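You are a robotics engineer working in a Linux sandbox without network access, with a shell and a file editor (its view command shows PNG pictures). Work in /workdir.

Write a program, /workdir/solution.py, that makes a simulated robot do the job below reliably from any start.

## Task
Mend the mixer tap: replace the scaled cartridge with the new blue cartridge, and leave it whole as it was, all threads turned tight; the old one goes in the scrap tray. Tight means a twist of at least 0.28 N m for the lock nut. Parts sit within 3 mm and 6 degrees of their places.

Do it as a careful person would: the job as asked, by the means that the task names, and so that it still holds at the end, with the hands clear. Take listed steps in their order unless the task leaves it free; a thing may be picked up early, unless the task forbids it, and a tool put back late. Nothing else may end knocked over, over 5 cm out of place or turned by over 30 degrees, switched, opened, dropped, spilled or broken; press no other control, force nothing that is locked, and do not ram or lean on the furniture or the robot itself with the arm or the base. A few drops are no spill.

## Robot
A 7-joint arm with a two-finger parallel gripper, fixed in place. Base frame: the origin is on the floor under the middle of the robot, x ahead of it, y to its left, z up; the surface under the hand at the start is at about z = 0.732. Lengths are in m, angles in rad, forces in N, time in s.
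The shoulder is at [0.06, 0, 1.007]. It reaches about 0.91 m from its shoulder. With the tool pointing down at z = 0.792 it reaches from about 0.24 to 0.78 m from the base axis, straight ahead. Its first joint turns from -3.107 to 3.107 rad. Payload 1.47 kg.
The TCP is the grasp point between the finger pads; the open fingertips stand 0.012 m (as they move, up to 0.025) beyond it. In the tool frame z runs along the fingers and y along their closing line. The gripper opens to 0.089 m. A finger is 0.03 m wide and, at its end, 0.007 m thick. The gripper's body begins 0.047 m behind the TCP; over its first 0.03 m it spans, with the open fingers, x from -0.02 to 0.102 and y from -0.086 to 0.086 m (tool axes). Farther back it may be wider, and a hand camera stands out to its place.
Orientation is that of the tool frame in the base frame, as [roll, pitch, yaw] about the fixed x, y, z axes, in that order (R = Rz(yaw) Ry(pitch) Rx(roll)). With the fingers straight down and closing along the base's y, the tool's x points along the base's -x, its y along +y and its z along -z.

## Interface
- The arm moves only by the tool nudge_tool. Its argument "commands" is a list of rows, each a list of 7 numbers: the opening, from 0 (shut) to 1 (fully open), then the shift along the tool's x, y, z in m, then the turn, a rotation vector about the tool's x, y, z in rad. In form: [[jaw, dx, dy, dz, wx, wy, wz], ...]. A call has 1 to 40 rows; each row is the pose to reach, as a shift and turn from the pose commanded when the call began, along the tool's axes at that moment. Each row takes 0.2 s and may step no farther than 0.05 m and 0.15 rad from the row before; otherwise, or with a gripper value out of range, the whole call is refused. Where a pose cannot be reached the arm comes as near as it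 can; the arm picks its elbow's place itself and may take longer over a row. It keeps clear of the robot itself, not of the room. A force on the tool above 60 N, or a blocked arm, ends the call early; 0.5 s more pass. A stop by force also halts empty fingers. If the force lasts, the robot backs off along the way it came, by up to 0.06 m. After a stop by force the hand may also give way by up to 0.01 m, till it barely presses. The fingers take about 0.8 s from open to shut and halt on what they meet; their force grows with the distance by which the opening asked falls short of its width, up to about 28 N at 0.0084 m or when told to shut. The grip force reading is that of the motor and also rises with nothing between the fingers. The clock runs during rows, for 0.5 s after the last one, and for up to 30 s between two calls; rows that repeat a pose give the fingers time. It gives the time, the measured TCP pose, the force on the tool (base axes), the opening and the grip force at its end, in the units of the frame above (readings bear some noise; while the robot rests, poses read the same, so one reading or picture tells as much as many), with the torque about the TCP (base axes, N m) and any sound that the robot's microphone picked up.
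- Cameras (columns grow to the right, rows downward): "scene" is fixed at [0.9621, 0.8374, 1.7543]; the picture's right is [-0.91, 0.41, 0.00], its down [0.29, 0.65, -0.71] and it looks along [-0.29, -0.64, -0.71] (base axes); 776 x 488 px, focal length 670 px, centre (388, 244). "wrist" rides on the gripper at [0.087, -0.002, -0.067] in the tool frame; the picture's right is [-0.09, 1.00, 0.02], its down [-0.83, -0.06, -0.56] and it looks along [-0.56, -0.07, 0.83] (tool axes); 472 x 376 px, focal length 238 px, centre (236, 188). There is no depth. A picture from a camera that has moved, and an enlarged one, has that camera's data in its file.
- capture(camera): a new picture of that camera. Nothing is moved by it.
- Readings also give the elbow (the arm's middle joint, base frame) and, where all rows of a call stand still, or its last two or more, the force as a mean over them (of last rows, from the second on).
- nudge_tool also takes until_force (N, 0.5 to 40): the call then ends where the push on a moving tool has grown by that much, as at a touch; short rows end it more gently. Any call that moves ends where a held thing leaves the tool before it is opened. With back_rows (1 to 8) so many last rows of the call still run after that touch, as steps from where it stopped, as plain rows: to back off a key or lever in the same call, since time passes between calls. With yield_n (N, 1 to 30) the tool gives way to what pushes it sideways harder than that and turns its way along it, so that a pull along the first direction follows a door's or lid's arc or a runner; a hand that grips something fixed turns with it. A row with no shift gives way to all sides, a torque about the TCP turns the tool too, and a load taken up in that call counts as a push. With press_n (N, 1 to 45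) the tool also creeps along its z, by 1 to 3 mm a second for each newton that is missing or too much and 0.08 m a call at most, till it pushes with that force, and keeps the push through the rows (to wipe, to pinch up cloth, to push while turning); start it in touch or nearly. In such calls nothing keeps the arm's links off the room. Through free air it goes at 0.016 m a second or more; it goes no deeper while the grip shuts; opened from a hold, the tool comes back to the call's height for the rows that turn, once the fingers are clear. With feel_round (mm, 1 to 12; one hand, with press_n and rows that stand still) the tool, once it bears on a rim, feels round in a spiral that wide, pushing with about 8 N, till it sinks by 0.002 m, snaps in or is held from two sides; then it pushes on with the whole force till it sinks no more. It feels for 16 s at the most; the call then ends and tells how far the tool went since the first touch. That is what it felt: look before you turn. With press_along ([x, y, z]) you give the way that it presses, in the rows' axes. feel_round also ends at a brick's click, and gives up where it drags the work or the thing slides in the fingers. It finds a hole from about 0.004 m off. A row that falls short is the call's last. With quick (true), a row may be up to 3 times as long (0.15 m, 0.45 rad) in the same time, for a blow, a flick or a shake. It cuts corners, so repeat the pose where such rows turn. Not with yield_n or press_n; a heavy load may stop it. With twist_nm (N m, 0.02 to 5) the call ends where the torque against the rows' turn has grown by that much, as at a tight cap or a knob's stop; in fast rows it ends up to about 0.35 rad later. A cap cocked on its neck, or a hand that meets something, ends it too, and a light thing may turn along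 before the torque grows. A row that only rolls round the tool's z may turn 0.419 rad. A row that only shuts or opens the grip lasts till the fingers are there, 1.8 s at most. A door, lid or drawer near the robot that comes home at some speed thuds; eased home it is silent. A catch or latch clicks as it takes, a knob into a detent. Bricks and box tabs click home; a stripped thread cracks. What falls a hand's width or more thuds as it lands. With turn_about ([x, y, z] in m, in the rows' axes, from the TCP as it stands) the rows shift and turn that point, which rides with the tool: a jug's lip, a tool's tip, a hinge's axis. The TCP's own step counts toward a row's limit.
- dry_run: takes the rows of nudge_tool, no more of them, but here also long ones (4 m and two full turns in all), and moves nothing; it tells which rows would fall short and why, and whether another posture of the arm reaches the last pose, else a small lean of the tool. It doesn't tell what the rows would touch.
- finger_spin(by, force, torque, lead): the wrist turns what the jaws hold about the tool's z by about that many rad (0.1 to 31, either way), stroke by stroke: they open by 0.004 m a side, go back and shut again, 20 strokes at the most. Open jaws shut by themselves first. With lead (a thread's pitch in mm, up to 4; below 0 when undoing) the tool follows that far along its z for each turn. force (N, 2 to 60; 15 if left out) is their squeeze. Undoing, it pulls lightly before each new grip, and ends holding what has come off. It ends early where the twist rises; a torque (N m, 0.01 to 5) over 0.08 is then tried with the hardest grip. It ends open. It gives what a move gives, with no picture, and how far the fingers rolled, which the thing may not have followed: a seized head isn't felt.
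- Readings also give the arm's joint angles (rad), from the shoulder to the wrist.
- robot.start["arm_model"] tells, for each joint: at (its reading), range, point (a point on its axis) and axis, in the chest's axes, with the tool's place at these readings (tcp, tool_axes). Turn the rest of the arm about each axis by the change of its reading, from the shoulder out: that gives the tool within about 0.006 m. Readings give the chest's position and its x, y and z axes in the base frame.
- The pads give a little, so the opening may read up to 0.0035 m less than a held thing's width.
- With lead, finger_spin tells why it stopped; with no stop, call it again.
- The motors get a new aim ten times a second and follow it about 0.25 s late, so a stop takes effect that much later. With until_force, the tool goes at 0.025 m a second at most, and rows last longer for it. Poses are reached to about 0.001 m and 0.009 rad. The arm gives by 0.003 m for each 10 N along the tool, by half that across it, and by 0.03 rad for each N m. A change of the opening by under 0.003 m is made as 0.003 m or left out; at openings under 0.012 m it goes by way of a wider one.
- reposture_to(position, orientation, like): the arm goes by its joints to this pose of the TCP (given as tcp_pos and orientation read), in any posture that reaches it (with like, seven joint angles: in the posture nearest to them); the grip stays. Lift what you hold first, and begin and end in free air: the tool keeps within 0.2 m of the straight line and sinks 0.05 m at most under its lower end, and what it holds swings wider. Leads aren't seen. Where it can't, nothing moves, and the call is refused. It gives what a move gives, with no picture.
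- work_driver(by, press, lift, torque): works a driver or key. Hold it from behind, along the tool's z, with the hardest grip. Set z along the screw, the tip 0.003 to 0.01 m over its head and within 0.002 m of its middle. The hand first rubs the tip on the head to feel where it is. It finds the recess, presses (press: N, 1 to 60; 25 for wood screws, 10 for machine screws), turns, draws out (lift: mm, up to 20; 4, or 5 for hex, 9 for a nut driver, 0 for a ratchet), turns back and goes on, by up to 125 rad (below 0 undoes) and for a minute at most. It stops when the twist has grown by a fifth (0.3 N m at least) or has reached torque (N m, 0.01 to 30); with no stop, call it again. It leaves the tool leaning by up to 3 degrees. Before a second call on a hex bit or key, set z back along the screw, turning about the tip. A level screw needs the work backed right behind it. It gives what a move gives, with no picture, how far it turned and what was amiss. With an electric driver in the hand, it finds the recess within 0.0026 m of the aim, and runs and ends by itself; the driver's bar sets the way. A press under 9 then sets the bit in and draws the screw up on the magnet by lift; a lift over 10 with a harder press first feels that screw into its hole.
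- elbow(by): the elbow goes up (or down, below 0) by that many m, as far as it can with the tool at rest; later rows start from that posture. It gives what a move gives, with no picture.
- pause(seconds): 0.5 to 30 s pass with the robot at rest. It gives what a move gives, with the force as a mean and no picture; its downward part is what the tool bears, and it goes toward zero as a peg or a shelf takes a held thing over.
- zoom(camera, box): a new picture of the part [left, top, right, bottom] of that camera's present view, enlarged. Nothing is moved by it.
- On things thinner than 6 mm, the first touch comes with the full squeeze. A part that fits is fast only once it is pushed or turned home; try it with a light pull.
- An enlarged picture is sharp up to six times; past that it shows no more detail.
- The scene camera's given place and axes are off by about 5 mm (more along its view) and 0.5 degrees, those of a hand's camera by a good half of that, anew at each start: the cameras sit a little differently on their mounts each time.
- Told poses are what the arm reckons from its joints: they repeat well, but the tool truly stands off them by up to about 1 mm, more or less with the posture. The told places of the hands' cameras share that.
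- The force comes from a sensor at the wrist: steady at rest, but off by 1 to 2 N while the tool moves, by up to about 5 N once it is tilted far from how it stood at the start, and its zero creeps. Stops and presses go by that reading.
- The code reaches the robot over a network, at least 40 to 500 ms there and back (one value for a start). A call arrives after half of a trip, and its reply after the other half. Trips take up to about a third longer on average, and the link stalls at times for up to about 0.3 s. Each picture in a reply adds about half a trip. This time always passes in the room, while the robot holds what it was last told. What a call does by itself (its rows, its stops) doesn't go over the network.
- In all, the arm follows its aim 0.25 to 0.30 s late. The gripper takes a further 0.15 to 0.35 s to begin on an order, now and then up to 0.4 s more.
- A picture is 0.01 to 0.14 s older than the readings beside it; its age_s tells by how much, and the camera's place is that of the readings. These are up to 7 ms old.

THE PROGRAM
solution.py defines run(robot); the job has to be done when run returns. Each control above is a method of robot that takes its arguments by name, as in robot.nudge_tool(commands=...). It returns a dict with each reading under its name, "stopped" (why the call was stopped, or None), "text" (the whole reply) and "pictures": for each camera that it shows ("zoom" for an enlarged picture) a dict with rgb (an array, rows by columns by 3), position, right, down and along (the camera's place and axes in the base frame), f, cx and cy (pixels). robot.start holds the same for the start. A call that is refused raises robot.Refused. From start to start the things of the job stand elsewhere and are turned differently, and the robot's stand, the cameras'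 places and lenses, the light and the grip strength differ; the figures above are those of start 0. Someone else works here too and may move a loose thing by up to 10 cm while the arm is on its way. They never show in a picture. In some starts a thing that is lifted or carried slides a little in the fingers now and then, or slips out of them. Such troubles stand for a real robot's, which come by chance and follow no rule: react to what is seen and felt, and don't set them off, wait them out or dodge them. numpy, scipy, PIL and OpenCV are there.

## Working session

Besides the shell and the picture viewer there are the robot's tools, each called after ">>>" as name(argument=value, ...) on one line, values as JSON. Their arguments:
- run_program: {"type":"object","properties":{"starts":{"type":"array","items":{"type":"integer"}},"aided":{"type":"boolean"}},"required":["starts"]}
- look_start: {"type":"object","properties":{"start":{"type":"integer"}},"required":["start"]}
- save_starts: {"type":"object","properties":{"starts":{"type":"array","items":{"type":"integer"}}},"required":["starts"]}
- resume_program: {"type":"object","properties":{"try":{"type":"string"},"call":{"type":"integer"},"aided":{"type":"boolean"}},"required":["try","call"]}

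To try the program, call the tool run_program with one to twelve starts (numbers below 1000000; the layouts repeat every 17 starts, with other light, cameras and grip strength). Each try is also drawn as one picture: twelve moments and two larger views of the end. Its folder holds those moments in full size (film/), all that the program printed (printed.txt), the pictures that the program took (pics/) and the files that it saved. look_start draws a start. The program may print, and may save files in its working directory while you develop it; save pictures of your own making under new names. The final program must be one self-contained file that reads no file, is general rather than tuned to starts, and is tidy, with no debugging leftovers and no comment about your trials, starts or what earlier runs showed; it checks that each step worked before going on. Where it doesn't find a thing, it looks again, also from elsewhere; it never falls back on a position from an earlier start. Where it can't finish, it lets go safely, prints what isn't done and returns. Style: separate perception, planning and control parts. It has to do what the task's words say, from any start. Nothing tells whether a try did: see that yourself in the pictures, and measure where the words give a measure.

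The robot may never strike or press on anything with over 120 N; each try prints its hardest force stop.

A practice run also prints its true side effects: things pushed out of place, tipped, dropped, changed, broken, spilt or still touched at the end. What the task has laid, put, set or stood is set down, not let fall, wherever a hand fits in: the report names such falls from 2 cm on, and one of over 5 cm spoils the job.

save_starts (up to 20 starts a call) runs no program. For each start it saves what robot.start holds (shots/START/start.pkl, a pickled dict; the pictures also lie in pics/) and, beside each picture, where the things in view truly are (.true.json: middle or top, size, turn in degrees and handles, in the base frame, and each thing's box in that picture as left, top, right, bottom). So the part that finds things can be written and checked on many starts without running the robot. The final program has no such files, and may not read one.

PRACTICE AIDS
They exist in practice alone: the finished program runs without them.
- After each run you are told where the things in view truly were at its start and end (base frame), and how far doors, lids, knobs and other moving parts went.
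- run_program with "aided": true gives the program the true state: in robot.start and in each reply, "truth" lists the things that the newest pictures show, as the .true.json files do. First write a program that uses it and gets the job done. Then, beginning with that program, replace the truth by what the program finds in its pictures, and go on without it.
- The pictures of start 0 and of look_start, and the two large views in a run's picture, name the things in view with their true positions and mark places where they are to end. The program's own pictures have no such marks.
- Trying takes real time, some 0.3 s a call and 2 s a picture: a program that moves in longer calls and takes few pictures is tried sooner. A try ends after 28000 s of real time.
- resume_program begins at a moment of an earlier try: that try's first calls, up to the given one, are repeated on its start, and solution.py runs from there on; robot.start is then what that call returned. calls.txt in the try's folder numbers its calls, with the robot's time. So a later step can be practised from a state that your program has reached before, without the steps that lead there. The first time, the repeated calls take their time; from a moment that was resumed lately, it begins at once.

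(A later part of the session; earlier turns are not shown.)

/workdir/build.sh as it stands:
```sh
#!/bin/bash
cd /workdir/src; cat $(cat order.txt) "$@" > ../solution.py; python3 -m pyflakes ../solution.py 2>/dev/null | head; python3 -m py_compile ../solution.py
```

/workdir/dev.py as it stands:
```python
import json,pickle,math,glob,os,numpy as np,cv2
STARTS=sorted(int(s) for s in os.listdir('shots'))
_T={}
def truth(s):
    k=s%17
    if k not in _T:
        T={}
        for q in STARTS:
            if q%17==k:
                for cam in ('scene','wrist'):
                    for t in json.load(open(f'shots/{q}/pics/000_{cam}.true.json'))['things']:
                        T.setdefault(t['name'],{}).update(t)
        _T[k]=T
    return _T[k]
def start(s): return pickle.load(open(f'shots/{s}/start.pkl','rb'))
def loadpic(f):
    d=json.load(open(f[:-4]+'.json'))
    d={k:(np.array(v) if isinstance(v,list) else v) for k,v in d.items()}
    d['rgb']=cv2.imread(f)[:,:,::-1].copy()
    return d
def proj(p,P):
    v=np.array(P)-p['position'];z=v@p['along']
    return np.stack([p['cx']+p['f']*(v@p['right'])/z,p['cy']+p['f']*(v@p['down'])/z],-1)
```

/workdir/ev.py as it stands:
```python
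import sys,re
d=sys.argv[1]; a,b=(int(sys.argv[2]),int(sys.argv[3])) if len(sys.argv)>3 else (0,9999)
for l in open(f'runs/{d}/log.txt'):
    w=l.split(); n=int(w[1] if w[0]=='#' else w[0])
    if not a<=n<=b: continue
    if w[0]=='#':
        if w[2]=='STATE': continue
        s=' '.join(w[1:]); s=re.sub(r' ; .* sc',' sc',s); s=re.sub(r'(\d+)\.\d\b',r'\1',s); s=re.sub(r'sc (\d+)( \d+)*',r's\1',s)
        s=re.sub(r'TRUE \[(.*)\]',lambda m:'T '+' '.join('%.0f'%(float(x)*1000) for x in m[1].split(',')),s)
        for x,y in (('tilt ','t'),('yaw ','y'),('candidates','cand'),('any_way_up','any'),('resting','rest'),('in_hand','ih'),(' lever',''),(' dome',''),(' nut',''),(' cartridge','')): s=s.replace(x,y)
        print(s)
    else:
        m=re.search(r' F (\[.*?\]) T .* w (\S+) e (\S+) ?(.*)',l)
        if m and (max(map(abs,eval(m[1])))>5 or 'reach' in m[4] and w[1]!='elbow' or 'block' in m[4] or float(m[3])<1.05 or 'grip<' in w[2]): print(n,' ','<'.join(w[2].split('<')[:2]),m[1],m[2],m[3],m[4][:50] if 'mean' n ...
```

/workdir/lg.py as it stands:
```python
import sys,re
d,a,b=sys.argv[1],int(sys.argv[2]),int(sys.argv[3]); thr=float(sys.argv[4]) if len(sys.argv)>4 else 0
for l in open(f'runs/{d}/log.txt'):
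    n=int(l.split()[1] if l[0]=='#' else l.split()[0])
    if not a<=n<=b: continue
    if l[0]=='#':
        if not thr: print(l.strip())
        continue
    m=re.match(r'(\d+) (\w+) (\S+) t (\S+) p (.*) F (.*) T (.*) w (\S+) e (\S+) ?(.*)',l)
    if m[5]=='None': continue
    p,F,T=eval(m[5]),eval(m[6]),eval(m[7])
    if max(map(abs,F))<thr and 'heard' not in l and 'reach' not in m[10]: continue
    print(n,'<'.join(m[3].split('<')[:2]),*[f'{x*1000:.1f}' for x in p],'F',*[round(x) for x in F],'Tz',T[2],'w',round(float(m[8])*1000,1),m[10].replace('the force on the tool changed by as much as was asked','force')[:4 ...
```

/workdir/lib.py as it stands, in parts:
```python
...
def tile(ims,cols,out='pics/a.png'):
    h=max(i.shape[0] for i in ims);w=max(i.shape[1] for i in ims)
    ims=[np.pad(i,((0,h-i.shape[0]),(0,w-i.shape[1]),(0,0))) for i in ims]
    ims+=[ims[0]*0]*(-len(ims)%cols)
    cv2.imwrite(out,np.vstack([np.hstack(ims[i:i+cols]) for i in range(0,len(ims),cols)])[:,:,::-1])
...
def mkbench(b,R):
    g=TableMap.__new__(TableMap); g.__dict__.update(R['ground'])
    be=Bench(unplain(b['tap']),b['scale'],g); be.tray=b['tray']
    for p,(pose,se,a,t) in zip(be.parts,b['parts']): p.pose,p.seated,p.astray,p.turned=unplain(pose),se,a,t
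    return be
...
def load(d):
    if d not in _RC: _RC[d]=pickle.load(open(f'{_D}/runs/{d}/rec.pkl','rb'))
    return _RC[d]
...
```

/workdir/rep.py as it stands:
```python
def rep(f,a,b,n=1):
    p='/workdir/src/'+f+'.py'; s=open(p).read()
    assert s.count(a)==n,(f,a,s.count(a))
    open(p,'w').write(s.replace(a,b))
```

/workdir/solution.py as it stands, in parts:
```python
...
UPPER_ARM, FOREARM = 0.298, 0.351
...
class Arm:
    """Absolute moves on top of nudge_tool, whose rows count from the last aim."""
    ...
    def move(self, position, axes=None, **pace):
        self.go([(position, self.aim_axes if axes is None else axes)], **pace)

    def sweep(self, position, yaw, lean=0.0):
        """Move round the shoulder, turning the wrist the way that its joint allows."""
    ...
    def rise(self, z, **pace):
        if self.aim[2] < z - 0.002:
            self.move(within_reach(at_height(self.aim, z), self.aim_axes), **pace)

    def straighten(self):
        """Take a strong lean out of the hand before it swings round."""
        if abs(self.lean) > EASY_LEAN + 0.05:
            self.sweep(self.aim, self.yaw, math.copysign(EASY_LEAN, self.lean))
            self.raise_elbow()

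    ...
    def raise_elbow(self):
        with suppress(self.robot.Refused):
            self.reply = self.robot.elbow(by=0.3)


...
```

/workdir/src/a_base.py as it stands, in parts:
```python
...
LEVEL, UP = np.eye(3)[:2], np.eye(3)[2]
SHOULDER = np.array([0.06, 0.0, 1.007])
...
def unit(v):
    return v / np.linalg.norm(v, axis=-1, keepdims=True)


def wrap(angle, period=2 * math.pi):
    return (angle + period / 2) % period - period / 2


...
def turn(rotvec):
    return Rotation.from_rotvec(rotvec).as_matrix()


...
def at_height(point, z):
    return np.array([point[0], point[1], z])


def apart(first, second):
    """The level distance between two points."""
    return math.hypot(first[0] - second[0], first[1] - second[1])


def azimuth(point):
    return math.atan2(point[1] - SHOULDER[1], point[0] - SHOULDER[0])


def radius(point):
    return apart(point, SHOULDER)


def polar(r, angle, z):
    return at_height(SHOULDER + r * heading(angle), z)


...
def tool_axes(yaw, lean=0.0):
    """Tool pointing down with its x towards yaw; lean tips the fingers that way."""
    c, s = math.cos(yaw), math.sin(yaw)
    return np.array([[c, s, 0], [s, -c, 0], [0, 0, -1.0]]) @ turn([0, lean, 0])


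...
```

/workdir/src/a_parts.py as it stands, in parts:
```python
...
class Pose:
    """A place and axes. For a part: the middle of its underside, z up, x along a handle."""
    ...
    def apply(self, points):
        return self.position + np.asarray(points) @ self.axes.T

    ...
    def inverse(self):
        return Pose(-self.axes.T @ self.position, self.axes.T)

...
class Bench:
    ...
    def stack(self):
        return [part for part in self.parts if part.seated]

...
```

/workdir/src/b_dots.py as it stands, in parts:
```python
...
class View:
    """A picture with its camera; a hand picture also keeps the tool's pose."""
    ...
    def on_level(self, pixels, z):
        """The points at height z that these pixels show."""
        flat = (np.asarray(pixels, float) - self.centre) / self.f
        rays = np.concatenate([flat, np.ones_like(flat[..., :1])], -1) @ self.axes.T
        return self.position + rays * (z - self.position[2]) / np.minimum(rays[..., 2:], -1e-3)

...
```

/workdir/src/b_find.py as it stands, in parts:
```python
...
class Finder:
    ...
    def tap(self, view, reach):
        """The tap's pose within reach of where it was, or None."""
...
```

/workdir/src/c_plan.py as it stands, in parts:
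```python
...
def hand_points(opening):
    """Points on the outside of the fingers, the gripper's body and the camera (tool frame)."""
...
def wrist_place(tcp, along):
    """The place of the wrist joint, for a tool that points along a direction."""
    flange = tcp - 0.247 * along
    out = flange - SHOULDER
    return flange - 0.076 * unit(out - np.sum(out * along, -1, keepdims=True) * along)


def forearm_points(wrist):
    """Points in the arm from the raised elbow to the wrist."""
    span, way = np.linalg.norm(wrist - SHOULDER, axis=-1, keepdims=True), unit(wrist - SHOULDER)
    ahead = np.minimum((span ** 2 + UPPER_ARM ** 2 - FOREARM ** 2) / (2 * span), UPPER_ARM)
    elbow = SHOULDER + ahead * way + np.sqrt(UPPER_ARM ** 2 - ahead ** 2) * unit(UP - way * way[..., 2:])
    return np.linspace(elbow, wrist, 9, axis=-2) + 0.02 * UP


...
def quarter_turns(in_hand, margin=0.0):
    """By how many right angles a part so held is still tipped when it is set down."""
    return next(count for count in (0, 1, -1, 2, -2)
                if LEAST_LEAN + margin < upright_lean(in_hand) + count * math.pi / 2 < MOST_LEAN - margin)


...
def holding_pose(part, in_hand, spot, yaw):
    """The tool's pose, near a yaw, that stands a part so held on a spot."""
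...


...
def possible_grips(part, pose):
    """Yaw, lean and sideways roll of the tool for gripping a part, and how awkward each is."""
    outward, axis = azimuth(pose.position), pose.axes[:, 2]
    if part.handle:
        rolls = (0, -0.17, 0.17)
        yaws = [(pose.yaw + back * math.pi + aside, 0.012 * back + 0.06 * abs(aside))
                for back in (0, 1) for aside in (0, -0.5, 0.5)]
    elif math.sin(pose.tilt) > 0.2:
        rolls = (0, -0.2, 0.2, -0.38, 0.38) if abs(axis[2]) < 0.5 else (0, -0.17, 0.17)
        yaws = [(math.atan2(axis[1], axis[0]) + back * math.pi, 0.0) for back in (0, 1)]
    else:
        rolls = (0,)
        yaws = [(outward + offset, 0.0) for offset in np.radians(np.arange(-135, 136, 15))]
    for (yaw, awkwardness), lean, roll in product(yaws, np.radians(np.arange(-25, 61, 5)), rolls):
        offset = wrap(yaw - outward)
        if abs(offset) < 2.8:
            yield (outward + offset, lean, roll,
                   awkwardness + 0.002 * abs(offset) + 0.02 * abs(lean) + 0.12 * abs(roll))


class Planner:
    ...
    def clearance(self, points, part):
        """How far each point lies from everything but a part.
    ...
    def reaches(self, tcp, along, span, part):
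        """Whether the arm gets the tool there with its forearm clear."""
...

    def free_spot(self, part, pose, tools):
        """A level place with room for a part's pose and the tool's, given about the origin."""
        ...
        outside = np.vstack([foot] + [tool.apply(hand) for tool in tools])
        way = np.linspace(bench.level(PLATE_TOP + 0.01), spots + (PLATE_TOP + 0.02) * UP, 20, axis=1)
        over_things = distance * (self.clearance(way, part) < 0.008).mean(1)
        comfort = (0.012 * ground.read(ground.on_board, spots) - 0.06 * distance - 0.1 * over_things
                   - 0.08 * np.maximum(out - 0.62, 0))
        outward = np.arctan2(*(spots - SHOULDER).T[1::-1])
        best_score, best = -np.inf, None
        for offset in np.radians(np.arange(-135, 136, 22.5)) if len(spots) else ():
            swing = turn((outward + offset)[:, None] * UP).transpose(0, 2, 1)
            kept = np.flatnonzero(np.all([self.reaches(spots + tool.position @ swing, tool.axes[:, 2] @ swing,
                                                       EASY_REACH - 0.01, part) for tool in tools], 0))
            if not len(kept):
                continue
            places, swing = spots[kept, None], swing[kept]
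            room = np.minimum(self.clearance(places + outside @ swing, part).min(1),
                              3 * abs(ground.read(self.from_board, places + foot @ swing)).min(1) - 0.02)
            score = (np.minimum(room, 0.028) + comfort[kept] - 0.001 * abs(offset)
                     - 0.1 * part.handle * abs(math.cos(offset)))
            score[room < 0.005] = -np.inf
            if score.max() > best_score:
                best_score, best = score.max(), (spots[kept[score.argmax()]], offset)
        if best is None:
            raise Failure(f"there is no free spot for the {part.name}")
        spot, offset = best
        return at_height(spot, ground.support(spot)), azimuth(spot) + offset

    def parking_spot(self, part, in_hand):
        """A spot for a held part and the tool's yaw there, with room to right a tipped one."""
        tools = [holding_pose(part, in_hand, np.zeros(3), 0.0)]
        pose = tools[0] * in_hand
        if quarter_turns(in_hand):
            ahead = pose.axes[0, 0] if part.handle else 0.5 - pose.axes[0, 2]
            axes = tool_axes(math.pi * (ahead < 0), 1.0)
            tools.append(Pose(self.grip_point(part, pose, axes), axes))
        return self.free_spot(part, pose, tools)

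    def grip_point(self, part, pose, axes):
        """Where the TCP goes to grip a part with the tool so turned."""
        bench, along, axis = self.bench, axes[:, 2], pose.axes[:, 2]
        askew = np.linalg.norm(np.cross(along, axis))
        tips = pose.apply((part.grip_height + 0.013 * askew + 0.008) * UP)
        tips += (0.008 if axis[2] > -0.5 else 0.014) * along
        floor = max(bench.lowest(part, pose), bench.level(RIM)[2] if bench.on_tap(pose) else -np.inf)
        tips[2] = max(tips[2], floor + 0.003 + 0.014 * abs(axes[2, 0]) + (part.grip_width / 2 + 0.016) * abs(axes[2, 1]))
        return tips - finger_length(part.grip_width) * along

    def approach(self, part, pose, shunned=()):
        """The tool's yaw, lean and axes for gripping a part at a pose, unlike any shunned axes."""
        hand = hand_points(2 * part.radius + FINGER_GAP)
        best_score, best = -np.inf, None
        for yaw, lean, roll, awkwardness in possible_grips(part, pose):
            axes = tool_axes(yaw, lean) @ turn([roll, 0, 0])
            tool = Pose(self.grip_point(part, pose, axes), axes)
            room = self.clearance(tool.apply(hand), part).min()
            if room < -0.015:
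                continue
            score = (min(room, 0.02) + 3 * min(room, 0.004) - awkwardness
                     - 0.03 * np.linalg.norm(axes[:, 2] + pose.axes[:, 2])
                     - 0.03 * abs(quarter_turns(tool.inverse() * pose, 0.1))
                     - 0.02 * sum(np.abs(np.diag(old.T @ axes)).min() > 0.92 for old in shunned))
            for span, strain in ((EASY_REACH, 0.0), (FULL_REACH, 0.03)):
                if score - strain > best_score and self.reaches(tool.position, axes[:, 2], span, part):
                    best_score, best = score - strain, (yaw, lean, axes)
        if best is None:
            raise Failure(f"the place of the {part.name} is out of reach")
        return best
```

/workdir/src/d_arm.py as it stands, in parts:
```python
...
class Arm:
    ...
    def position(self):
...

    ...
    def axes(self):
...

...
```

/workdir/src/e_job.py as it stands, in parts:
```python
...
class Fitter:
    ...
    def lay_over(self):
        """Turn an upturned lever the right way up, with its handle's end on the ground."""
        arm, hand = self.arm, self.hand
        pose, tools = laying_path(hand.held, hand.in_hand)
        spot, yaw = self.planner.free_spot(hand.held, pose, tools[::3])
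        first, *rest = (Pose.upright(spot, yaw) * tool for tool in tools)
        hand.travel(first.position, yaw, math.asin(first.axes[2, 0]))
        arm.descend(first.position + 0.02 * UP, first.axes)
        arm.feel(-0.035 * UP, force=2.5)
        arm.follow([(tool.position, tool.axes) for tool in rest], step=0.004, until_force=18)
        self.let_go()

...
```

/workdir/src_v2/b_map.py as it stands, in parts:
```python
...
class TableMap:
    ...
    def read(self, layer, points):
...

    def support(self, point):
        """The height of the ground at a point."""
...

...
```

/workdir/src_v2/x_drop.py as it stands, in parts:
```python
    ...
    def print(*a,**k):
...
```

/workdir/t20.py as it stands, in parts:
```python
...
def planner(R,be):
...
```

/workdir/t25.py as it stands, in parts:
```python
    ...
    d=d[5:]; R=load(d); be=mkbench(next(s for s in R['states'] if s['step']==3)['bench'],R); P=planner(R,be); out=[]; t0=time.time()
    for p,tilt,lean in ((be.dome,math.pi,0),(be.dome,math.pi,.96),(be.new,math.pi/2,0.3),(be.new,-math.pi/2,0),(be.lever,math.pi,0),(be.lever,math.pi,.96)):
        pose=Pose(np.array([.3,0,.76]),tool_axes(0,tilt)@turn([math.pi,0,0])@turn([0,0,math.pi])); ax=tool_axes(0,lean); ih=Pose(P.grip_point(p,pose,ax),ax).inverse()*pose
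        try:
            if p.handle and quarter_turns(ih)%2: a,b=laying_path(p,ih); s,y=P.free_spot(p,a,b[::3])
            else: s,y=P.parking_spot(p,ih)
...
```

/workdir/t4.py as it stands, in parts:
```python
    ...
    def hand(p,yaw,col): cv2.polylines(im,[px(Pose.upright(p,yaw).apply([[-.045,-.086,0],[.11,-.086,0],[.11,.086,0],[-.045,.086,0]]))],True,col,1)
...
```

```bash
cd /workdir && cat > ed1.py <<'E'
from rep import rep
rep('c_plan','''    elbow = SHOULDER + ahead * way + np.sqrt(UPPER_ARM ** 2 - ahead ** 2) * unit(UP - way * way[..., 2:])
    return np.linspace(elbow, wrist, 9, axis=-2) + 0.02 * UP
''','''    above = unit(UP - way * way[..., 2:])
    elbow = SHOULDER + ahead * way + np.sqrt(UPPER_ARM ** 2 - ahead ** 2) * above
    return np.stack([elbow + 0.025 * UP, *np.linspace(elbow + 0.07 * above + 0.035 * way, wrist, 7)], -2)
''')
rep('c_plan','Points in the arm from the raised elbow to the wrist.','The middles of balls that fill the cranked forearm, with the elbow raised.')
rep('c_plan','CLUTTER_HEIGHT = 0.265','CLUTTER_HEIGHT = 0.26')
E
python3 ed1.py; python3 - <<'E'
import json,glob,collections
S=collections.defaultdict(list)
for f in glob.glob('/workdir/shots/*/pics/*scene*.true.json'):
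    for x in json.load(open(f))['things']:
        if 'size' in x and len(x['size'])==3: S[x['name']].append(x['size'][2])
for k,v in S.items(): print(k,len(v),min(v),max(v),end='; ')
E
python3 t20.py; python3 t25.py
```

```text
blue cartridge 56 0.076 0.086; cover dome 56 0.019 0.022; tap lever 56 0.023 0.026; mixer tap leaflet 54 0.265 0.265; mixer tap 24 0.107 0.121; green work board 14 0.009 0.011; scrap tray 24 0.02 0.022; 0 [-121  -43] r0.66 o-90 [-27 118] r0.48 o-22 [282  21] r0.61 o-22 0/0 0/0 0/0 -30/0 -90/0 1.0s 0.9s
200 [150  76] r0.64 o90 [316 233] r0.61 o67 [-95  45] r0.61 o-90 0/0 0/0 105/0 -15/0 90/0 0.6s 0.9s
202 [-119  -26] r0.60 o-90 [  21 -112] r0.66 o0 [-87 -96] r0.66 o0 0/0 0/0 0/0 0/0 -90/0 1.3s 0.9s
205 [128  50] r0.61 o90 [-139  -59] r0.68 o0 [259  79] r0.65 o45 0/0 0/5 30/0 0/0 90/0 0.8s 0.9s
208 [-104  -74] r0.64 o-90 [-111   46] r0.52 o112 [ -4 -96] r0.68 o-22 0/0 0/0 -15/0 105/0 -90/0 0.8s 0.9s
211 [136  78] r0.61 o90 [-136  -62] r0.68 o0 [226  43] r0.68 o-22 0/0 0/0 -15/0 0/0 90/0 0.8s 0.9s
300 [-110  -90] r0.66 o90 [  80 -123] r0.66 o0 [229  30] r0.53 o0 0/0 0/0 0/0 0/0 90/0 1.5s 0.9s
301 [-108  -69] r0.67 o-90 [-116   38] r0.56 o112 [-112  -16] r0.62 o-22 0/0 0/0 0/0 -135/0 -90/0 0.6s 0.9s
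302 [143  79] r0.64 o90 [211  64] r0.68 o0 [-85  47] r0.61 o-90 0/0 0/0 -105/0 0/0 90/0 0.5s 0.9s
303 [-123  -57] r0.68 o-90 [159 -84] r0.67 o45 [198  38] r0.56 o-22 0/0 0/0 -30/0 15/0 -90/0 0.9s 0.9s
304 [-109  -51] r0.62 o-90 [  24 -111] r0.66 o0 [129 -88] r0.64 o45 0/0 0/0 0/0 0/0 -90/0 1.2s 0.8s
305 [-109  -43] r0.68 o-68 [-123   15] r0.62 o45 [188  66] r0.64 o22 0/0 0/10 15/0 45/0 -68/0 0.6s 0.9s
306 [-121  -46] r0.66 o-90 [282  20] r0.61 o-22 [-16 112] r0.48 o-22 0/0 0/0 -30/0 -15/0 -90/0 0.9s 0.9s
307 [-95 -56] r0.68 o-90 [227  81] r0.63 o0 [146  47] r0.62 o67 0/0 0/5 60/0 0/0 -90/0 0.7s 0.9s
309 [162  75] r0.56 o90 [ -35 -126] r0.66 o0 [  73 -115] r0.68 o-22 0/0 0/0 0/0 0/0 90/0 1.3s 0.9s
310 [-99 -67] r0.64 o-90 [-113   42] r0.53 o112 [-229 -111] r0.68 o-22 0/0 0/0 -15/0 105/0 -90/0 1.0s 0.9s
311 [120 107] r0.62 o90 [-365   36] r0.61 o135 [158  60] r0.68 o-22 0/0 0/0 -15/0 120/0 90/5 0.6s 0.9s
0 q2 d0.36 r0.66 o0; NONE; q1 d0.37 r0.63 o-90; q-1 d0.38 r0.42 o45; q2 d0.13 r0.66 o68; q1 d0.10 r0.69 o-112; 1.7s
200 NONE; NONE; NONE; NONE; NONE; NONE; 1.5s
202 q2 d0.25 r0.68 o68; NONE; q1 d0.28 r0.72 o45; q-1 d0.24 r0.67 o-135; q2 d0.16 r0.65 o68; q1 d0.13 r0.67 o-112; 1.9s
205 NONE; NONE; NONE; q-1 d0.39 r0.52 o68; q2 d0.36 r0.53 o-112; q1 d0.10 r0.72 o-112; 1.7s
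208 q2 d0.39 r0.67 o0; NONE; q1 d0.43 r0.68 o-68; q-1 d0.43 r0.68 o113; q2 d0.14 r0.68 o68; q1 d0.13 r0.72 o-112; 1.7s
211 q2 d0.37 r0.52 o-112; NONE; q1 d0.41 r0.46 o-135; q-1 d0.39 r0.51 o68; q2 d0.37 r0.52 o-112; q1 d0.44 r0.43 o45; 2.0s
300 q2 d0.16 r0.66 o-68; q1 d0.42 r0.63 o90; q1 d0.16 r0.67 o-68; q-1 d0.16 r0.67 o112; q2 d0.25 r0.55 o-112; q1 d0.15 r0.51 o68; 2.4s
301 q2 d0.39 r0.48 o-135; NONE; q1 d0.42 r0.44 o-135; NONE; q2 d0.39 r0.48 o-135; NONE; 1.4s
302 NONE; NONE; NONE; NONE; NONE; NONE; 1.5s
303 q2 d0.37 r0.53 o-112; NONE; q1 d0.41 r0.60 o90; q-1 d0.38 r0.63 o-90; q2 d0.37 r0.53 o-112; q1 d0.15 r0.73 o-112; 2.0s
304 q2 d0.27 r0.67 o45; NONE; q1 d0.29 r0.72 o45; q-1 d0.37 r0.67 o112; q2 d0.14 r0.64 o68; q1 d0.13 r0.67 o-112; 2.1s
305 NONE; NONE; NONE; NONE; NONE; NONE; 1.5s
306 q2 d0.36 r0.66 o0; NONE; q1 d0.37 r0.68 o0; q-1 d0.38 r0.42 o45; q2 d0.12 r0.65 o68; q1 d0.10 r0.69 o-112; 1.8s
307 NONE; NONE; q1 d0.34 r0.63 o-90; q-1 d0.35 r0.68 o112; NONE; q1 d0.36 r0.69 o-112; 2.0s
309 q2 d0.16 r0.54 o-112; q1 d0.40 r0.60 o68; q1 d0.24 r0.58 o-90; q-1 d0.24 r0.58 o90; q2 d0.29 r0.60 o-90; q1 d0.14 r0.51 o68; 2.2s
310 q2 d0.39 r0.67 o0; NONE; q1 d0.40 r0.70 o-68; q-1 d0.42 r0.68 o112; q2 d0.15 r0.67 o68; q1 d0.14 r0.70 o-112; 2.2s
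311 NONE; NONE; NONE; NONE; NONE; NONE; 1.8s
```

```bash
cd /workdir && cat > t26.py <<'E'
from lib import *
from t20 import planner
ims=[]
for d in ('032_start302','032_start311','031_start0'):
    R=load(d); be=mkbench(next(s for s in R['states'] if s['step']==3)['bench'],R); P=planner(R,be); g=be.ground
    spots=np.dstack([g.cells,np.full(g.bare.shape,g.board_z-.01)])[::2,::2].reshape(-1,3); outward=np.arctan2(*(spots-SHOULDER).T[1::-1])
    for off in (-90,90):
        im=np.zeros(g.bare.shape+(3,),np.uint8); im[g.bare]=(80,60,40); im[(g.on_board>0)&g.bare]=(40,80,50); im[(P.from_unknown>0)&~g.bare]=40; im=im[::2,::2].reshape(-1,3)
        sw=turn((outward+math.radians(off))[:,None]*UP).transpose(0,2,1)
        for c,lean in ((0,-.6),(2,1.0)):
            t=Pose(np.array([0,0,.035]),tool_axes(0,lean))
            ok=P.reaches(spots+t.position@sw,t.axes[:,2]@sw,.608,be.dome); im[ok,c]+=80
            ok&=P.clearance(spots[:,None]+t.apply(hand_points(.076))@sw,be.dome).min(1)>.005; im[ok,c]+=90
        ims.append(cv2.resize(im.reshape(151,151,3)[::-1],None,fx=2.6,fy=2.6,interpolation=0))
tile(ims[::2]+ims[1::2],3)
E
python3 t26.py
```

```text
(no output)
```

View /workdir/pics/a.png

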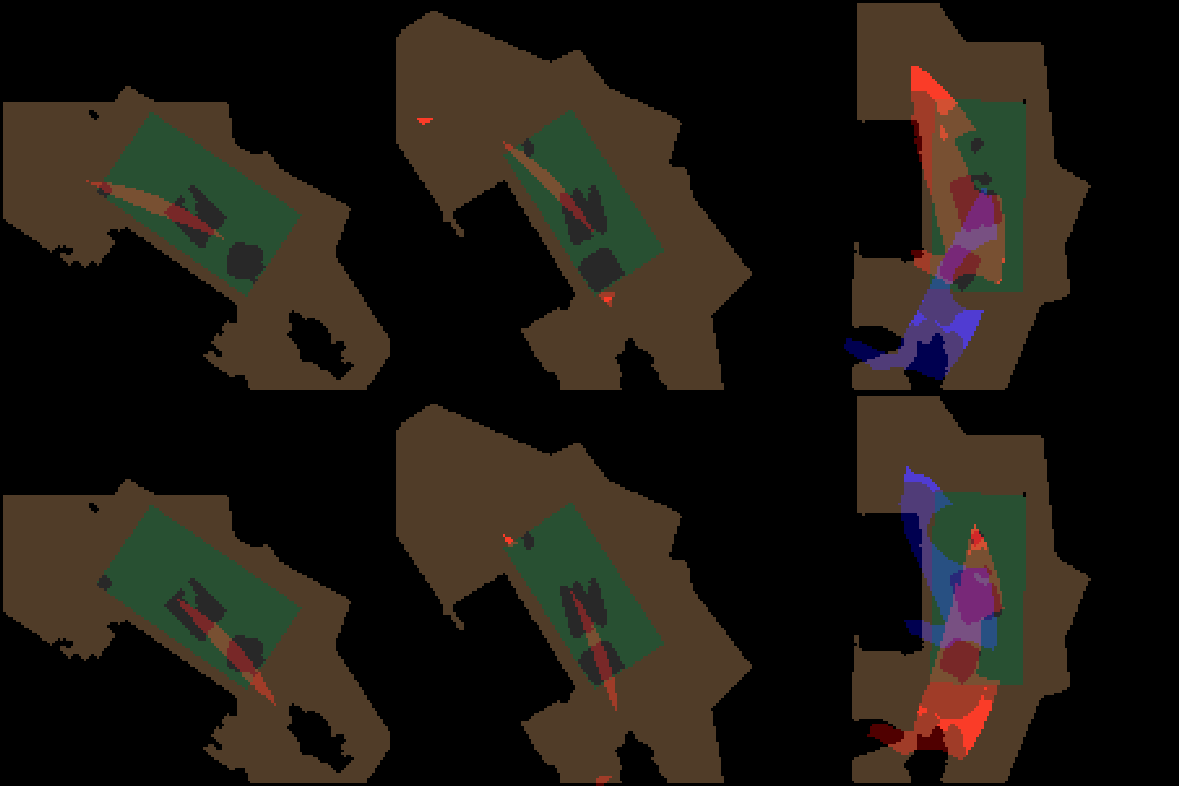

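```bash
cd /workdir && python3 - <<'E'
from lib import *
from t20 import planner
R=load('036_start315'); v=View(R['pics']['scene']); be=mkbench(R['states'][0]['bench'],R); z=be.tap.position[2]-.01; P=planner(R,be)
t=v.on_level([(131,195),(290,75)],z+.265); b=v.on_level([(225,328),(357,198)],z); print(t,b,apart(t.mean(0),b.mean(0)),be.ground.read(P.from_board,np.vstack([t,b])))
import glob
for d in sorted(glob.glob('runs/03[12]*')):
    R=load(d[5:]); be=mkbench(R['states'][0]['bench'],R); P=planner(R,be); g=be.ground
    pts=np.array([polar(r,azimuth(be.tap.position),0) for r in np.arange(.3,.6,.002)]); k=np.flatnonzero(g.read(P.from_unknown,pts)<0).max()
    print('%.3f/%.2f'%(g.read(P.from_board,pts)[k],radius(pts[k])),end=' ')
E
```

```text
[[0.3634 0.1448 0.9977]
 [0.0471 0.4157 0.9977]] [[0.4591 0.2551 0.7327]
 [0.1419 0.5326 0.7327]] 0.14828586175895012 [0.1909 0.2123 0.0458 0.0625]
0.031/0.42 0.040/0.52 -0.006/0.43 0.025/0.49 0.040/0.45 0.031/0.48 0.043/0.41 0.041/0.47 0.038/0.52 0.036/0.45 0.020/0.41 0.028/0.51 0.029/0.42 -0.004/0.51 0.027/0.41 0.040/0.44 0.044/0.51 
```

```bash
cd /workdir && cat > ed1.py <<'E'
from rep import rep
rep('c_plan','''    return np.stack([elbow + 0.025 * UP, *np.linspace(elbow + 0.07 * above + 0.035 * way, wrist, 7)], -2)
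''','''    spine = [elbow, *np.linspace(elbow + 0.07 * above + 0.035 * way, wrist, 7)[1:]]
    return np.stack([point + aside * np.cross(way, above) for point in spine for aside in (-0.03, 0.03)], -2)
''')
rep('c_plan','0.351, 0.078','0.351, 0.056')
rep('c_plan','0.5 * height - np.maximum(ground.read(self.from_board, points), 0)','0.54 * height - np.maximum(ground.read(self.from_board, points) - 0.025, 0)')
E
python3 ed1.py; python3 t25.py | cut -c1-140
```

```text
0 q2 d0.36 r0.67 o-68; NONE; q1 d0.20 r0.71 o-68; q-1 d0.38 r0.62 o90; q2 d0.13 r0.66 o68; q1 d0.10 r0.69 o-112; 3.5s
200 q2 d0.36 r0.61 o90; NONE; q1 d0.45 r0.62 o90; q-1 d0.42 r0.63 o-90; q2 d0.36 r0.61 o90; q1 d0.21 r0.82 o135; 3.0s
202 q2 d0.26 r0.68 o45; NONE; q1 d0.28 r0.72 o45; q-1 d0.31 r0.70 o135; q2 d0.16 r0.65 o68; q1 d0.13 r0.67 o-112; 3.8s
205 q2 d0.24 r0.63 o68; NONE; q1 d0.45 r0.71 o68; q-1 d0.43 r0.68 o-112; q2 d0.39 r0.67 o68; q1 d0.10 r0.72 o-112; 3.5s
208 q2 d0.39 r0.67 o0; NONE; q1 d0.15 r0.73 o22; q-1 d0.42 r0.62 o90; q2 d0.14 r0.68 o68; q1 d0.13 r0.72 o-112; 3.5s
211 q2 d0.36 r0.48 o-135; NONE; q1 d0.38 r0.46 o-135; q-1 d0.38 r0.46 o45; q2 d0.36 r0.48 o-135; q1 d0.44 r0.43 o45; 4.2s
300 q2 d0.17 r0.66 o-45; q1 d0.41 r0.55 o68; q1 d0.16 r0.66 o-68; q-1 d0.17 r0.67 o113; q2 d0.25 r0.55 o-112; q1 d0.15 r0.51 o68; 4.6s
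301 q2 d0.37 r0.48 o-90; NONE; q1 d0.16 r0.76 o22; q-1 d0.42 r0.44 o45; q2 d0.14 r0.68 o68; q1 d0.16 r0.72 o-112; 2.6s
302 NONE; NONE; q1 d0.39 r0.61 o90; q-1 d0.36 r0.59 o-90; NONE; q1 d0.47 r0.54 o-90; 2.6s
303 q2 d0.43 r0.58 o90; q1 d0.38 r0.59 o68; q1 d0.20 r0.61 o-90; q-1 d0.19 r0.61 o90; q2 d0.43 r0.58 o90; q1 d0.15 r0.73 o-112; 3.9s
304 q2 d0.14 r0.68 o22; NONE; q1 d0.29 r0.72 o45; q-1 d0.15 r0.68 o113; q2 d0.14 r0.64 o68; q1 d0.13 r0.67 o-112; 3.6s
305 NONE; NONE; q1 d0.23 r0.75 o-45; q-1 d0.45 r0.49 o68; NONE; q1 d0.47 r0.60 o-90; 2.7s
306 q2 d0.37 r0.67 o0; NONE; q1 d0.19 r0.71 o-68; q-1 d0.38 r0.62 o90; q2 d0.13 r0.66 o68; q1 d0.10 r0.69 o-112; 3.1s
307 q2 d0.40 r0.66 o68; NONE; q1 d0.15 r0.74 o45; q-1 d0.34 r0.63 o90; q2 d0.23 r0.62 o68; q1 d0.43 r0.70 o-112; 3.3s
309 q2 d0.16 r0.53 o-112; q1 d0.26 r0.57 o-90; q1 d0.21 r0.58 o-90; q-1 d0.20 r0.58 o90; q2 d0.27 r0.57 o-90; q1 d0.19 r0.57 o90; 3.9s
310 q2 d0.38 r0.68 o0; NONE; q1 d0.29 r0.74 o45; q-1 d0.43 r0.68 o112; q2 d0.16 r0.66 o68; q1 d0.14 r0.70 o-112; 3.8s
311 q2 d0.39 r0.61 o90; NONE; q1 d0.40 r0.62 o90; q-1 d0.40 r0.62 o-90; q2 d0.39 r0.61 o90; q1 d0.50 r0.60 o-90; 3.2s
```

```bash
cd /workdir && cat > ed1.py <<'E'
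from rep import rep
rep('c_plan','''        tools = [holding_pose(part, in_hand, np.zeros(3), 0.0)]
        pose = tools[0] * in_hand
        if quarter_turns(in_hand):
            ahead = pose.axes[0, 0] if part.handle else 0.5 - pose.axes[0, 2]
            axes = tool_axes(math.pi * (ahead < 0), 1.0)
            tools.append(Pose(self.grip_point(part, pose, axes), axes))
        return self.free_spot(part, pose, tools)
''','''        tool = holding_pose(part, in_hand, np.zeros(3), 0.0)
        pose, count = tool * in_hand, quarter_turns(in_hand)
        if count % 2:
            axes = tool_axes(math.atan2(0, pose.axes[0, 2]), -0.62)
        elif count:
            axes = tool_axes(pose.yaw if part.handle else 0.0, 0.97)
        else:
            axes = tool_axes(pose.yaw if part.handle else 0.0)
        with suppress(Failure):
            return self.free_spot(part, pose, [tool, Pose(self.grip_point(part, pose, axes), axes)])
        return self.free_spot(part, pose, [tool])
''')
rep('c_plan','with room to right a tipped one.','with room for the next grip if it can be had.')
rep('c_plan','''            swing = turn((outward + offset)[:, None] * UP).transpose(0, 2, 1)
''','''            if any(abs(wrap(offset + tool.yaw)) > 2.4 for tool in tools):
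                continue
            swing = turn((outward + offset)[:, None] * UP).transpose(0, 2, 1)
''')
rep('c_plan','np.arange(-25, 61, 5)','np.arange(-40, 61, 5)')
rep('c_plan','0.03 * abs(quarter_turns(tool.inverse() * pose, 0.1))','(0, 0.03, 0.06, 0.045)[quarter_turns(tool.inverse() * pose, 0.1)]')
rep('c_plan','''        return at_height(spot, ground.support(spot)), azimuth(spot) + offset
''','''        return at_height(spot, ground.support(spot)), azimuth(spot) + offset
''')
rep('e_job','''        spot, yaw = self.planner.free_spot(hand.held, pose, tools[::3])
''','''        spot, yaw = self.planner.regrip_spot(hand.held, pose, tools[::3])
''')
s=open('src/c_plan.py').read()
i=s.index('    def parking_spot'); j=s.index('    def grip_point')
s=s[:i]+'''    def regrip_spot(self, part, pose, tools):
        """A free spot, if possible with room for the next grip, which rights a tipped part."""
        yaw, lean = pose.yaw if part.handle else 0.0, 0.0
        if pose.tilt > 2.3:
            lean = 0.97
        elif pose.tilt > 0.8:
            yaw, lean = math.atan2(pose.axes[1, 2], pose.axes[0, 2]), -0.62
        axes = tool_axes(yaw, lean)
        with suppress(Failure):
            return self.free_spot(part, pose, tools + [Pose(self.grip_point(part, pose, axes), axes)])
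        return self.free_spot(part, pose, tools)

    def parking_spot(self, part, in_hand):
        """A spot for a held part, and the tool's yaw there."""
        tool = holding_pose(part, in_hand, np.zeros(3), 0.0)
        return self.regrip_spot(part, tool * in_hand, [tool])

'''+s[j:]
open('src/c_plan.py','w').write(s)
E
python3 ed1.py; sed -i 's/P.free_spot(p,a/P.regrip_spot(p,a/; s/(be.dome,math.pi,.96),/(be.dome,math.pi,.96),(be.dome,-math.pi\/2,-.62),/; s/^for d in/suppress=lambda *a:__import__("contextlib").nullcontext(); import lib; lib.suppress=suppress\nfor d in/' t25.py; python3 t25.py | sed 's/ r0\.[0-9]*//g; s/d0\.//g'
```

```text
0 q2 36 o0; q1 26 o90; q0 35 o-68; q1 17 o-68; q-1 36 o90; q2 13 o68; q1 10 o-112; 3.7s
200 q2 36 o90; NONE; q0 36 o90; q1 39 o90; q-1 39 o-90; q2 36 o90; q1 47 o90; 3.5s
202 q2 26 o45; q1 21 o-90; q0 26 o45; q1 20 o-90; q-1 18 o90; q2 16 o68; q1 13 o-112; 4.9s
205 q2 20 o68; NONE; q0 20 o68; q1 17 o-112; q-1 17 o68; q2 39 o68; q1 51 o-112; 4.1s
208 q2 39 o0; NONE; q0 39 o0; q1 19 o-68; q-1 28 o-112; q2 14 o68; q1 11 o-112; 4.1s
211 q2 36 o-135; NONE; q0 36 o-135; q1 39 o-135; q-1 35 o22; q2 36 o-135; q1 44 o45; 5.0s
300 q2 18 o-45; q1 37 o68; q0 17 o-68; q1 26 o68; q-1 20 o-90; q2 26 o-112; q1 17 o90; 6.3s
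301 q2 36 o-90; NONE; q0 37 o-90; q1 29 o68; q-1 29 o-112; q2 14 o68; NONE; 3.4s
302 NONE; NONE; q0 36 o67; q1 39 o90; q-1 43 o-90; NONE; NONE; 3.4s
303 q2 43 o90; q1 36 o68; q0 22 o-90; q1 23 o-112; q-1 23 o68; q2 43 o90; q1 49 o-90; 4.8s
304 q2 14 o22; q1 21 o90; q0 14 o22; q1 23 o-45; q-1 22 o90; q2 14 o68; q1 13 o-112; 4.9s
305 q2 27 o68; NONE; q0 27 o68; q1 22 o-45; q-1 45 o68; q2 40 o-90; q1 43 o-112; 3.5s
306 q2 37 o0; q1 25 o-90; q0 37 o0; q1 19 o-68; q-1 36 o22; q2 13 o68; q1 10 o-112; 4.1s
307 q2 18 o68; NONE; q0 40 o68; q1 17 o-112; q-1 17 o68; q2 18 o68; q1 50 o-112; 3.9s
309 q2 16 o-112; q1 27 o68; q0 23 o-112; q1 20 o-135; q-1 20 o45; q2 29 o-90; q1 17 o90; 5.2s
310 q2 38 o0; NONE; q0 39 o0; q1 18 o-68; q-1 28 o-112; q2 16 o68; q1 12 o-112; 5.1s
311 q2 39 o90; NONE; q0 39 o90; q1 30 o-90; q-1 30 o90; q2 39 o90; q1 52 o-90; 4.0s
```

```bash
cd /workdir && sed -i "s/'031_start0'/'031_start208'/; s/for c,lean in ((0,-.6),(2,1.0))/for c,lean,yy in ((0,-.6,0),(2,-.6,math.pi))/; s/tool_axes(0,lean)/tool_axes(yy,lean)/; s/for off in (-90,90)/for off in (90,)/; s/^tile.*/tile(ims,3)/; s/s\['step'\]==3/s['step']==3/" t26.py; python3 t26.py
```

```text
(no output)
```

View /workdir/pics/a.png

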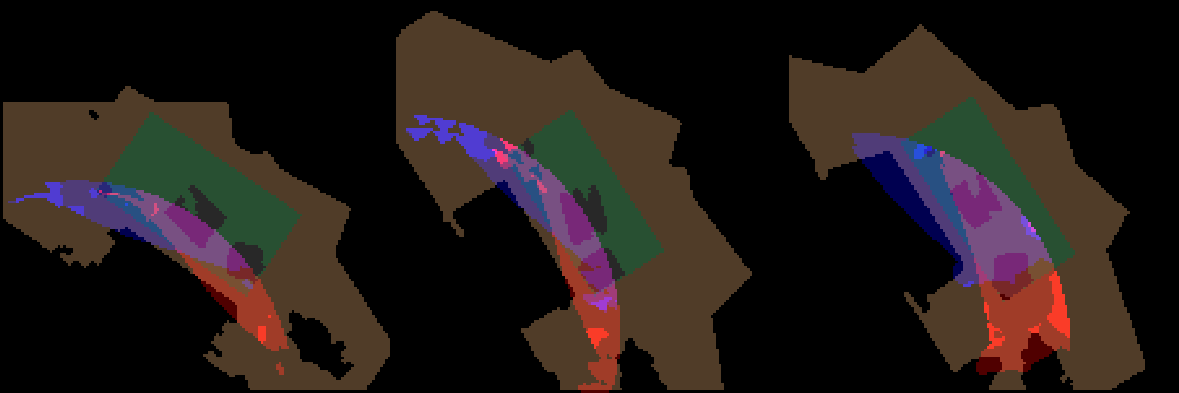

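```bash
cd /workdir && cat > ed1.py <<'E'
from rep import rep
rep('e_scout','''        for offset in (-0.5, 0.5, 0.0):
''','''        for offset, twist, lean in ((-0.5, 0, 0.45), (-0.5, 1.4, 0.1), (0.5, -1.4, 0.1),
                                    (0.5, 0, 0.45), (0.0, 0, 0.45)):
''')
rep('e_scout','SURVEY_Z), angle, 0.45)','SURVEY_Z), angle + twist, lean)')
rep('x_dev',"[0,0,0])[2],ex,","[0,0,0])[2],ex,'J',rep.get('joint angles'),")
E
python3 ed1.py; cat > src/x_t.py <<'E'

def run(robot):
    arm=Arm(robot); az=1.05
    J=lambda:'%.1f,%.1f,%.1f,%.1f e%.2f%s|'%(*[arm.reply['joint angles'][k] for k in (2,4,5,6)],arm.reply['elbow'][2],'!'*('stretched' in arm.reply['text']))
    for r,off,lean in ((.75,0,57),(.75,10,57),(.75,25,57),(.75,45,57),(.66,5,57),(.66,25,57),(.66,25,40),(.62,68,57),(.55,112,57),(.48,135,57),(.6,90,-40),(.7,135,-58),(.7,160,-40)):
        off,lean=np.radians([off,lean]); o=[]
        try:
            arm.sweep(polar(.55,az,1.07),az); arm.raise_elbow(); o.append(J())
            p=polar(r,az,.95); arm.sweep(p,az+off,np.clip(lean,-.45,.45)); arm.sweep(p,az+off,lean); o.append(J()); arm.raise_elbow(); o.append(J())
            arm.move(at_height(p,.86)); arm.rise(1.07); o.append(J()); arm.straighten(); o.append(J())
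        except Mishap: o.append('MISHAP '+J())
        print(r,np.degrees([off,lean]).round(),*o)
E
./build.sh x_t.py; sed -i 's/az=1.05/az=-0.75/' solution.py
```

```text
(no output)
```

>>> run_program(starts=[0], aided=true)

```text
start 0: the program ran to its end; ended at 257 s after 118 calls; force stops 0; side effects: none; picture: runs/041_start0/film.png
truly, at the start (base frame, m): blue cartridge middle [0.641, 0.292, 0.785], turned -80.0 degrees; cover dome middle [0.646, 0.092, 0.873], turned -165.0 degrees; tap lever middle [0.637, 0.126, 0.899], turned -165.0 degrees; scrap tray top [0.588, -0.082, 0.746], turned 64.0 degrees; mixer tap leaflet middle [0.377, 0.151, 0.865], turned 91.0 degrees
truly, at the end (base frame, m): blue cartridge middle [0.641, 0.292, 0.785], turned -80.0 degrees; cover dome middle [0.646, 0.092, 0.873], turned -165.0 degrees; tap lever middle [0.637, 0.126, 0.899], turned -165.0 degrees; scrap tray top [0.588, -0.082, 0.746], turned 64.0 degrees; face cloth middle [0.496, -0.408, 0.75], its own corners [[0.439, -0.409, 0.735], [0.464, -0.307, 0.751], [0.519, -0.287, 0.761], [0.438, -0.524, 0.735]], 29% lying open
0.75 [ 0. 57.] -0.3,0.1,1.5,-0.0 e1.28| 0.1,0.3,-0.2,-0.3 e1.22| 0.1,0.3,-0.2,-0.3 e1.22| -0.1,0.3,0.0,-0.2 e1.25| -0.2,0.2,1.1,-0.1 e1.20|
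0.75 [10. 57.] -0.3,0.1,1.5,-0.0 e1.28| 0.6,0.6,-0.2,-1.0 e1.21| 0.3,1.5,-0.0,-1.7 e1.21| -0.1,0.9,0.2,-1.0 e1.25| -0.4,0.4,1.1,-0.3 e1.19|
0.75 [25. 57.] -0.5,0.1,1.5,-0.1 e1.27| 0.2,1.3,0.3,-1.7 e1.22| 0.2,1.3,0.3,-1.7 e1.22| 0.1,1.0,0.5,-1.3 e1.25| -0.2,0.4,1.2,-0.6 e1.18|
0.75 [45. 57.] -0.4,0.1,1.5,-0.1 e1.28| 0.3,1.1,0.7,-1.7 e1.20| 0.3,1.1,0.7,-1.7 e1.20| 0.2,0.9,0.8,-1.4 e1.22| -0.1,0.4,1.4,-0.9 e1.17|
0.66 [ 5. 57.] -0.3,0.1,1.5,-0.0 e1.28| 0.8,0.6,-0.4,-0.8 e1.25| 0.7,0.4,-0.4,-0.6 e1.25| 0.5,0.4,-0.1,-0.5 e1.29| 0.2,-0.0,0.9,-0.1 e1.27|
0.66 [25. 57.] 0.2,-0.0,1.5,0.0 e1.28| 1.2,1.0,-0.1,-1.7 e1.23| 0.7,1.6,0.2,-2.0 e1.26| 0.5,1.1,0.4,-1.4 e1.29| 0.3,0.2,0.9,-0.6 e1.27|
0.66 [25. 40.] 0.2,-0.0,1.5,0.0 e1.28| 0.5,0.5,0.3,-0.9 e1.26| 0.5,0.5,0.3,-0.9 e1.26| 0.4,0.4,0.6,-0.8 e1.28| 0.4,0.1,0.9,-0.5 e1.27|
0.62 [68. 57.] 0.3,-0.1,1.5,0.0 e1.28| 0.7,0.8,1.0,-1.9 e1.23| 0.6,0.9,1.0,-1.9 e1.24| 0.5,0.8,1.2,-1.7 e1.26| 0.4,0.3,1.3,-1.3 e1.25|
0.55 [112.  57.] 0.2,-0.1,1.5,0.0 e1.28| 0.5,0.5,1.8,-2.2 e1.17| 0.3,0.6,1.8,-2.2 e1.17| 0.4,0.6,2.0,-2.0 e1.18| 0.3,0.3,1.7,-2.0 e1.24|
0.48 [135.  57.] 0.1,-0.0,1.5,0.0 e1.28| 0.2,0.4,2.1,-2.5 e1.18| 0.2,0.4,2.1,-2.5 e1.18| 0.3,0.5,2.3,-2.3 e1.17| 0.2,0.2,1.8,-2.4 e1.27|
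0.6 [ 90. -40.] 0.1,-0.0,1.5,0.0 e1.28| 0.2,-0.8,1.5,-1.1 e1.22| 0.2,-0.8,1.5,-1.1 e1.22| 0.2,-0.8,1.7,-1.3 e1.23| 0.2,-0.6,1.6,-1.3 e1.24|
0.7 [135. -58.] 0.1,-0.0,1.5,0.0 e1.28| 0.0,-1.4,0.8,-1.2 e1.24| 0.0,-1.4,0.8,-1.2 e1.24| 0.1,-1.2,0.9,-1.5 e1.26| 0.2,-0.5,1.3,-2.1 e1.22|
0.7 [160. -40.] 0.1,-0.0,1.5,0.0 e1.28| 0.2,-0.9,0.4,-2.1 e1.25| 0.2,-0.9,0.4,-2.1 e1.25| 0.3,-0.6,0.7,-2.4 e1.27| 0.4,-0.4,1.0,-2.5 e1.24|
```

```bash
cd /workdir && cat > ed1.py <<'E'
from rep import rep
rep('d_arm','''        with suppress(self.robot.Refused):
            self.reply = self.robot.elbow(by=0.3)
''','''        """Lift the elbow as far as it goes, unless a nearly straight wrist would spin over."""
        if self.reply["joint angles"][5] > 0.5:
            with suppress(self.robot.Refused):
                self.reply = self.robot.elbow(by=0.3)
''')
rep('x_t','''((.75,0,57),(.75,10,57),(.75,25,57),(.75,45,57),(.66,5,57),(.66,25,57),(.66,25,40),(.62,68,57),(.55,112,57),(.48,135,57),(.6,90,-40),(.7,135,-58),(.7,160,-40))''','[(r,o,60) for r in (.58,.66,.74) for o in (15,-30,45,-60)]')
rep('x_t','arm.move(at_height(p,.86)); ','arm.move(at_height(p,.81)); o=[J()]; ')
E
python3 ed1.py; ./build.sh x_t.py; sed -i 's/az=1.05/az=-1.2/' solution.py
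```

```text
(no output)
```

>>> run_program(starts=[0], aided=true)

```text
start 0: the program ran to its end; ended at 218 s after 102 calls; force stops 0; side effects: none; picture: runs/042_start0/film.png
truly, at the start (base frame, m): blue cartridge middle [0.641, 0.292, 0.785], turned -80.0 degrees; cover dome middle [0.646, 0.092, 0.873], turned -165.0 degrees; tap lever middle [0.637, 0.126, 0.899], turned -165.0 degrees; scrap tray top [0.588, -0.082, 0.746], turned 64.0 degrees; mixer tap leaflet middle [0.377, 0.151, 0.865], turned 91.0 degrees
truly, at the end (base frame, m): blue cartridge middle [0.641, 0.292, 0.785], turned -80.0 degrees; cover dome middle [0.646, 0.092, 0.873], turned -165.0 degrees; tap lever middle [0.637, 0.126, 0.899], turned -165.0 degrees; scrap tray top [0.588, -0.082, 0.746], turned 64.0 degrees; face cloth middle [0.496, -0.408, 0.75], its own corners [[0.439, -0.409, 0.735], [0.464, -0.307, 0.751], [0.519, -0.287, 0.761], [0.438, -0.524, 0.735]], 29% lying open
0.58 [15. 60.] -0.6,2.6,0.7,-2.6 e1.25| -0.5,1.5,0.1,-1.6 e1.30| -0.4,0.2,0.8,-0.4 e1.30|
0.58 [-30.  60.] -0.5,-2.1,0.5,2.8 e1.24| -0.6,-1.4,0.6,1.7 e1.30| -0.6,-0.3,0.9,0.7 e1.30|
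0.58 [45. 60.] -0.4,1.8,1.0,-2.5 e1.24| -0.4,1.3,0.9,-1.8 e1.30| -0.4,0.5,1.1,-1.1 e1.29|
0.58 [-60.  60.] -0.5,-1.2,0.8,2.4 e1.21| -0.6,-1.1,1.1,1.8 e1.29| -0.5,-0.3,1.2,1.3 e1.28|
0.66 [15. 60.] 0.0,2.5,0.4,-2.8 e1.22| 0.2,1.4,0.2,-1.5 e1.29| -0.1,0.2,0.9,-0.4 e1.27|
0.66 [-30.  60.] -0.8,-1.9,0.2,2.8 e1.18| -0.8,-1.1,0.4,1.6 e1.28| -0.5,-0.1,1.0,0.6 e1.26|
0.66 [45. 60.] 0.1,1.6,0.8,-2.4 e1.20| 0.0,1.2,0.9,-1.7 e1.28| -0.1,0.4,1.2,-1.0 e1.25|
0.66 [-60.  60.] -0.3,-1.2,0.9,2.2 e1.17| -0.3,-1.0,1.1,1.7 e1.25| -0.1,-0.4,1.3,1.2 e1.24|
0.74 [15. 60.] 0.8,0.1,-0.4,-0.9 e1.10| 0.7,0.3,0.0,-0.7 e1.25| 0.2,-0.0,1.1,-0.3 e1.21|
0.74 [-30.  60.] -0.9,-1.4,0.1,2.3 e1.12| -0.5,-0.9,0.4,1.4 e1.25| -0.1,-0.2,1.2,0.6 e1.19|
0.74 [45. 60.] 0.8,0.8,0.4,-1.9 e1.11| 0.7,0.7,0.7,-1.4 e1.22| 0.3,0.1,1.3,-0.8 e1.18|
0.74 [-60.  60.] -0.2,-1.1,0.9,2.0 e1.11| -0.2,-0.9,1.2,1.6 e1.19| 0.0,-0.4,1.5,1.2 e1.18|
```

```bash
cd /workdir && cat > ed1.py <<'E'
from rep import rep
rep('c_plan','''        """Whether the arm gets the tool there with its forearm clear."""
        wrist = wrist_place(tcp, along)
        return ((np.linalg.norm(wrist - SHOULDER, axis=-1) < span)
                & (self.clearance(forearm_points(wrist), part).min(-1) > ARM_RADIUS))
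''','''        """Whether the arm gets the tool there with its forearm clear and its wrist not bent back."""
        wrist = wrist_place(tcp, along)
        forearm = forearm_points(wrist)
        bend = np.cross(unit(forearm[..., -1, :] - forearm[..., -3, :]), along)
        return ((np.linalg.norm(wrist - SHOULDER, axis=-1) < span)
                & (np.sum(bend * unit(np.cross(UP, wrist - SHOULDER)), -1) > -0.3)
                & (self.clearance(forearm, part).min(-1) > ARM_RADIUS))
''')
E
python3 ed1.py; sed -i "s/ e (\\\\S+) ?(.\*)'/ e (\\\\S+) ?(.*?)(?:J \\\\[.*)?\$'/" ev.py lg.py; grep -n "re.search\|re.match" ev.py lg.py | cut -c1-160; ./build.sh x_dev.py
```

```text
ev.py:13:        m=re.search(r' F (\[.*?\]) T .* w (\S+) e (\S+) ?(.*?)(?:J \[.*)?$',l)
lg.py:9:    m=re.match(r'(\d+) (\w+) (\S+) t (\S+) p (.*) F (.*) T (.*) w (\S+) e (\S+) ?(.*?)(?:J \[.*)?$',l)
```

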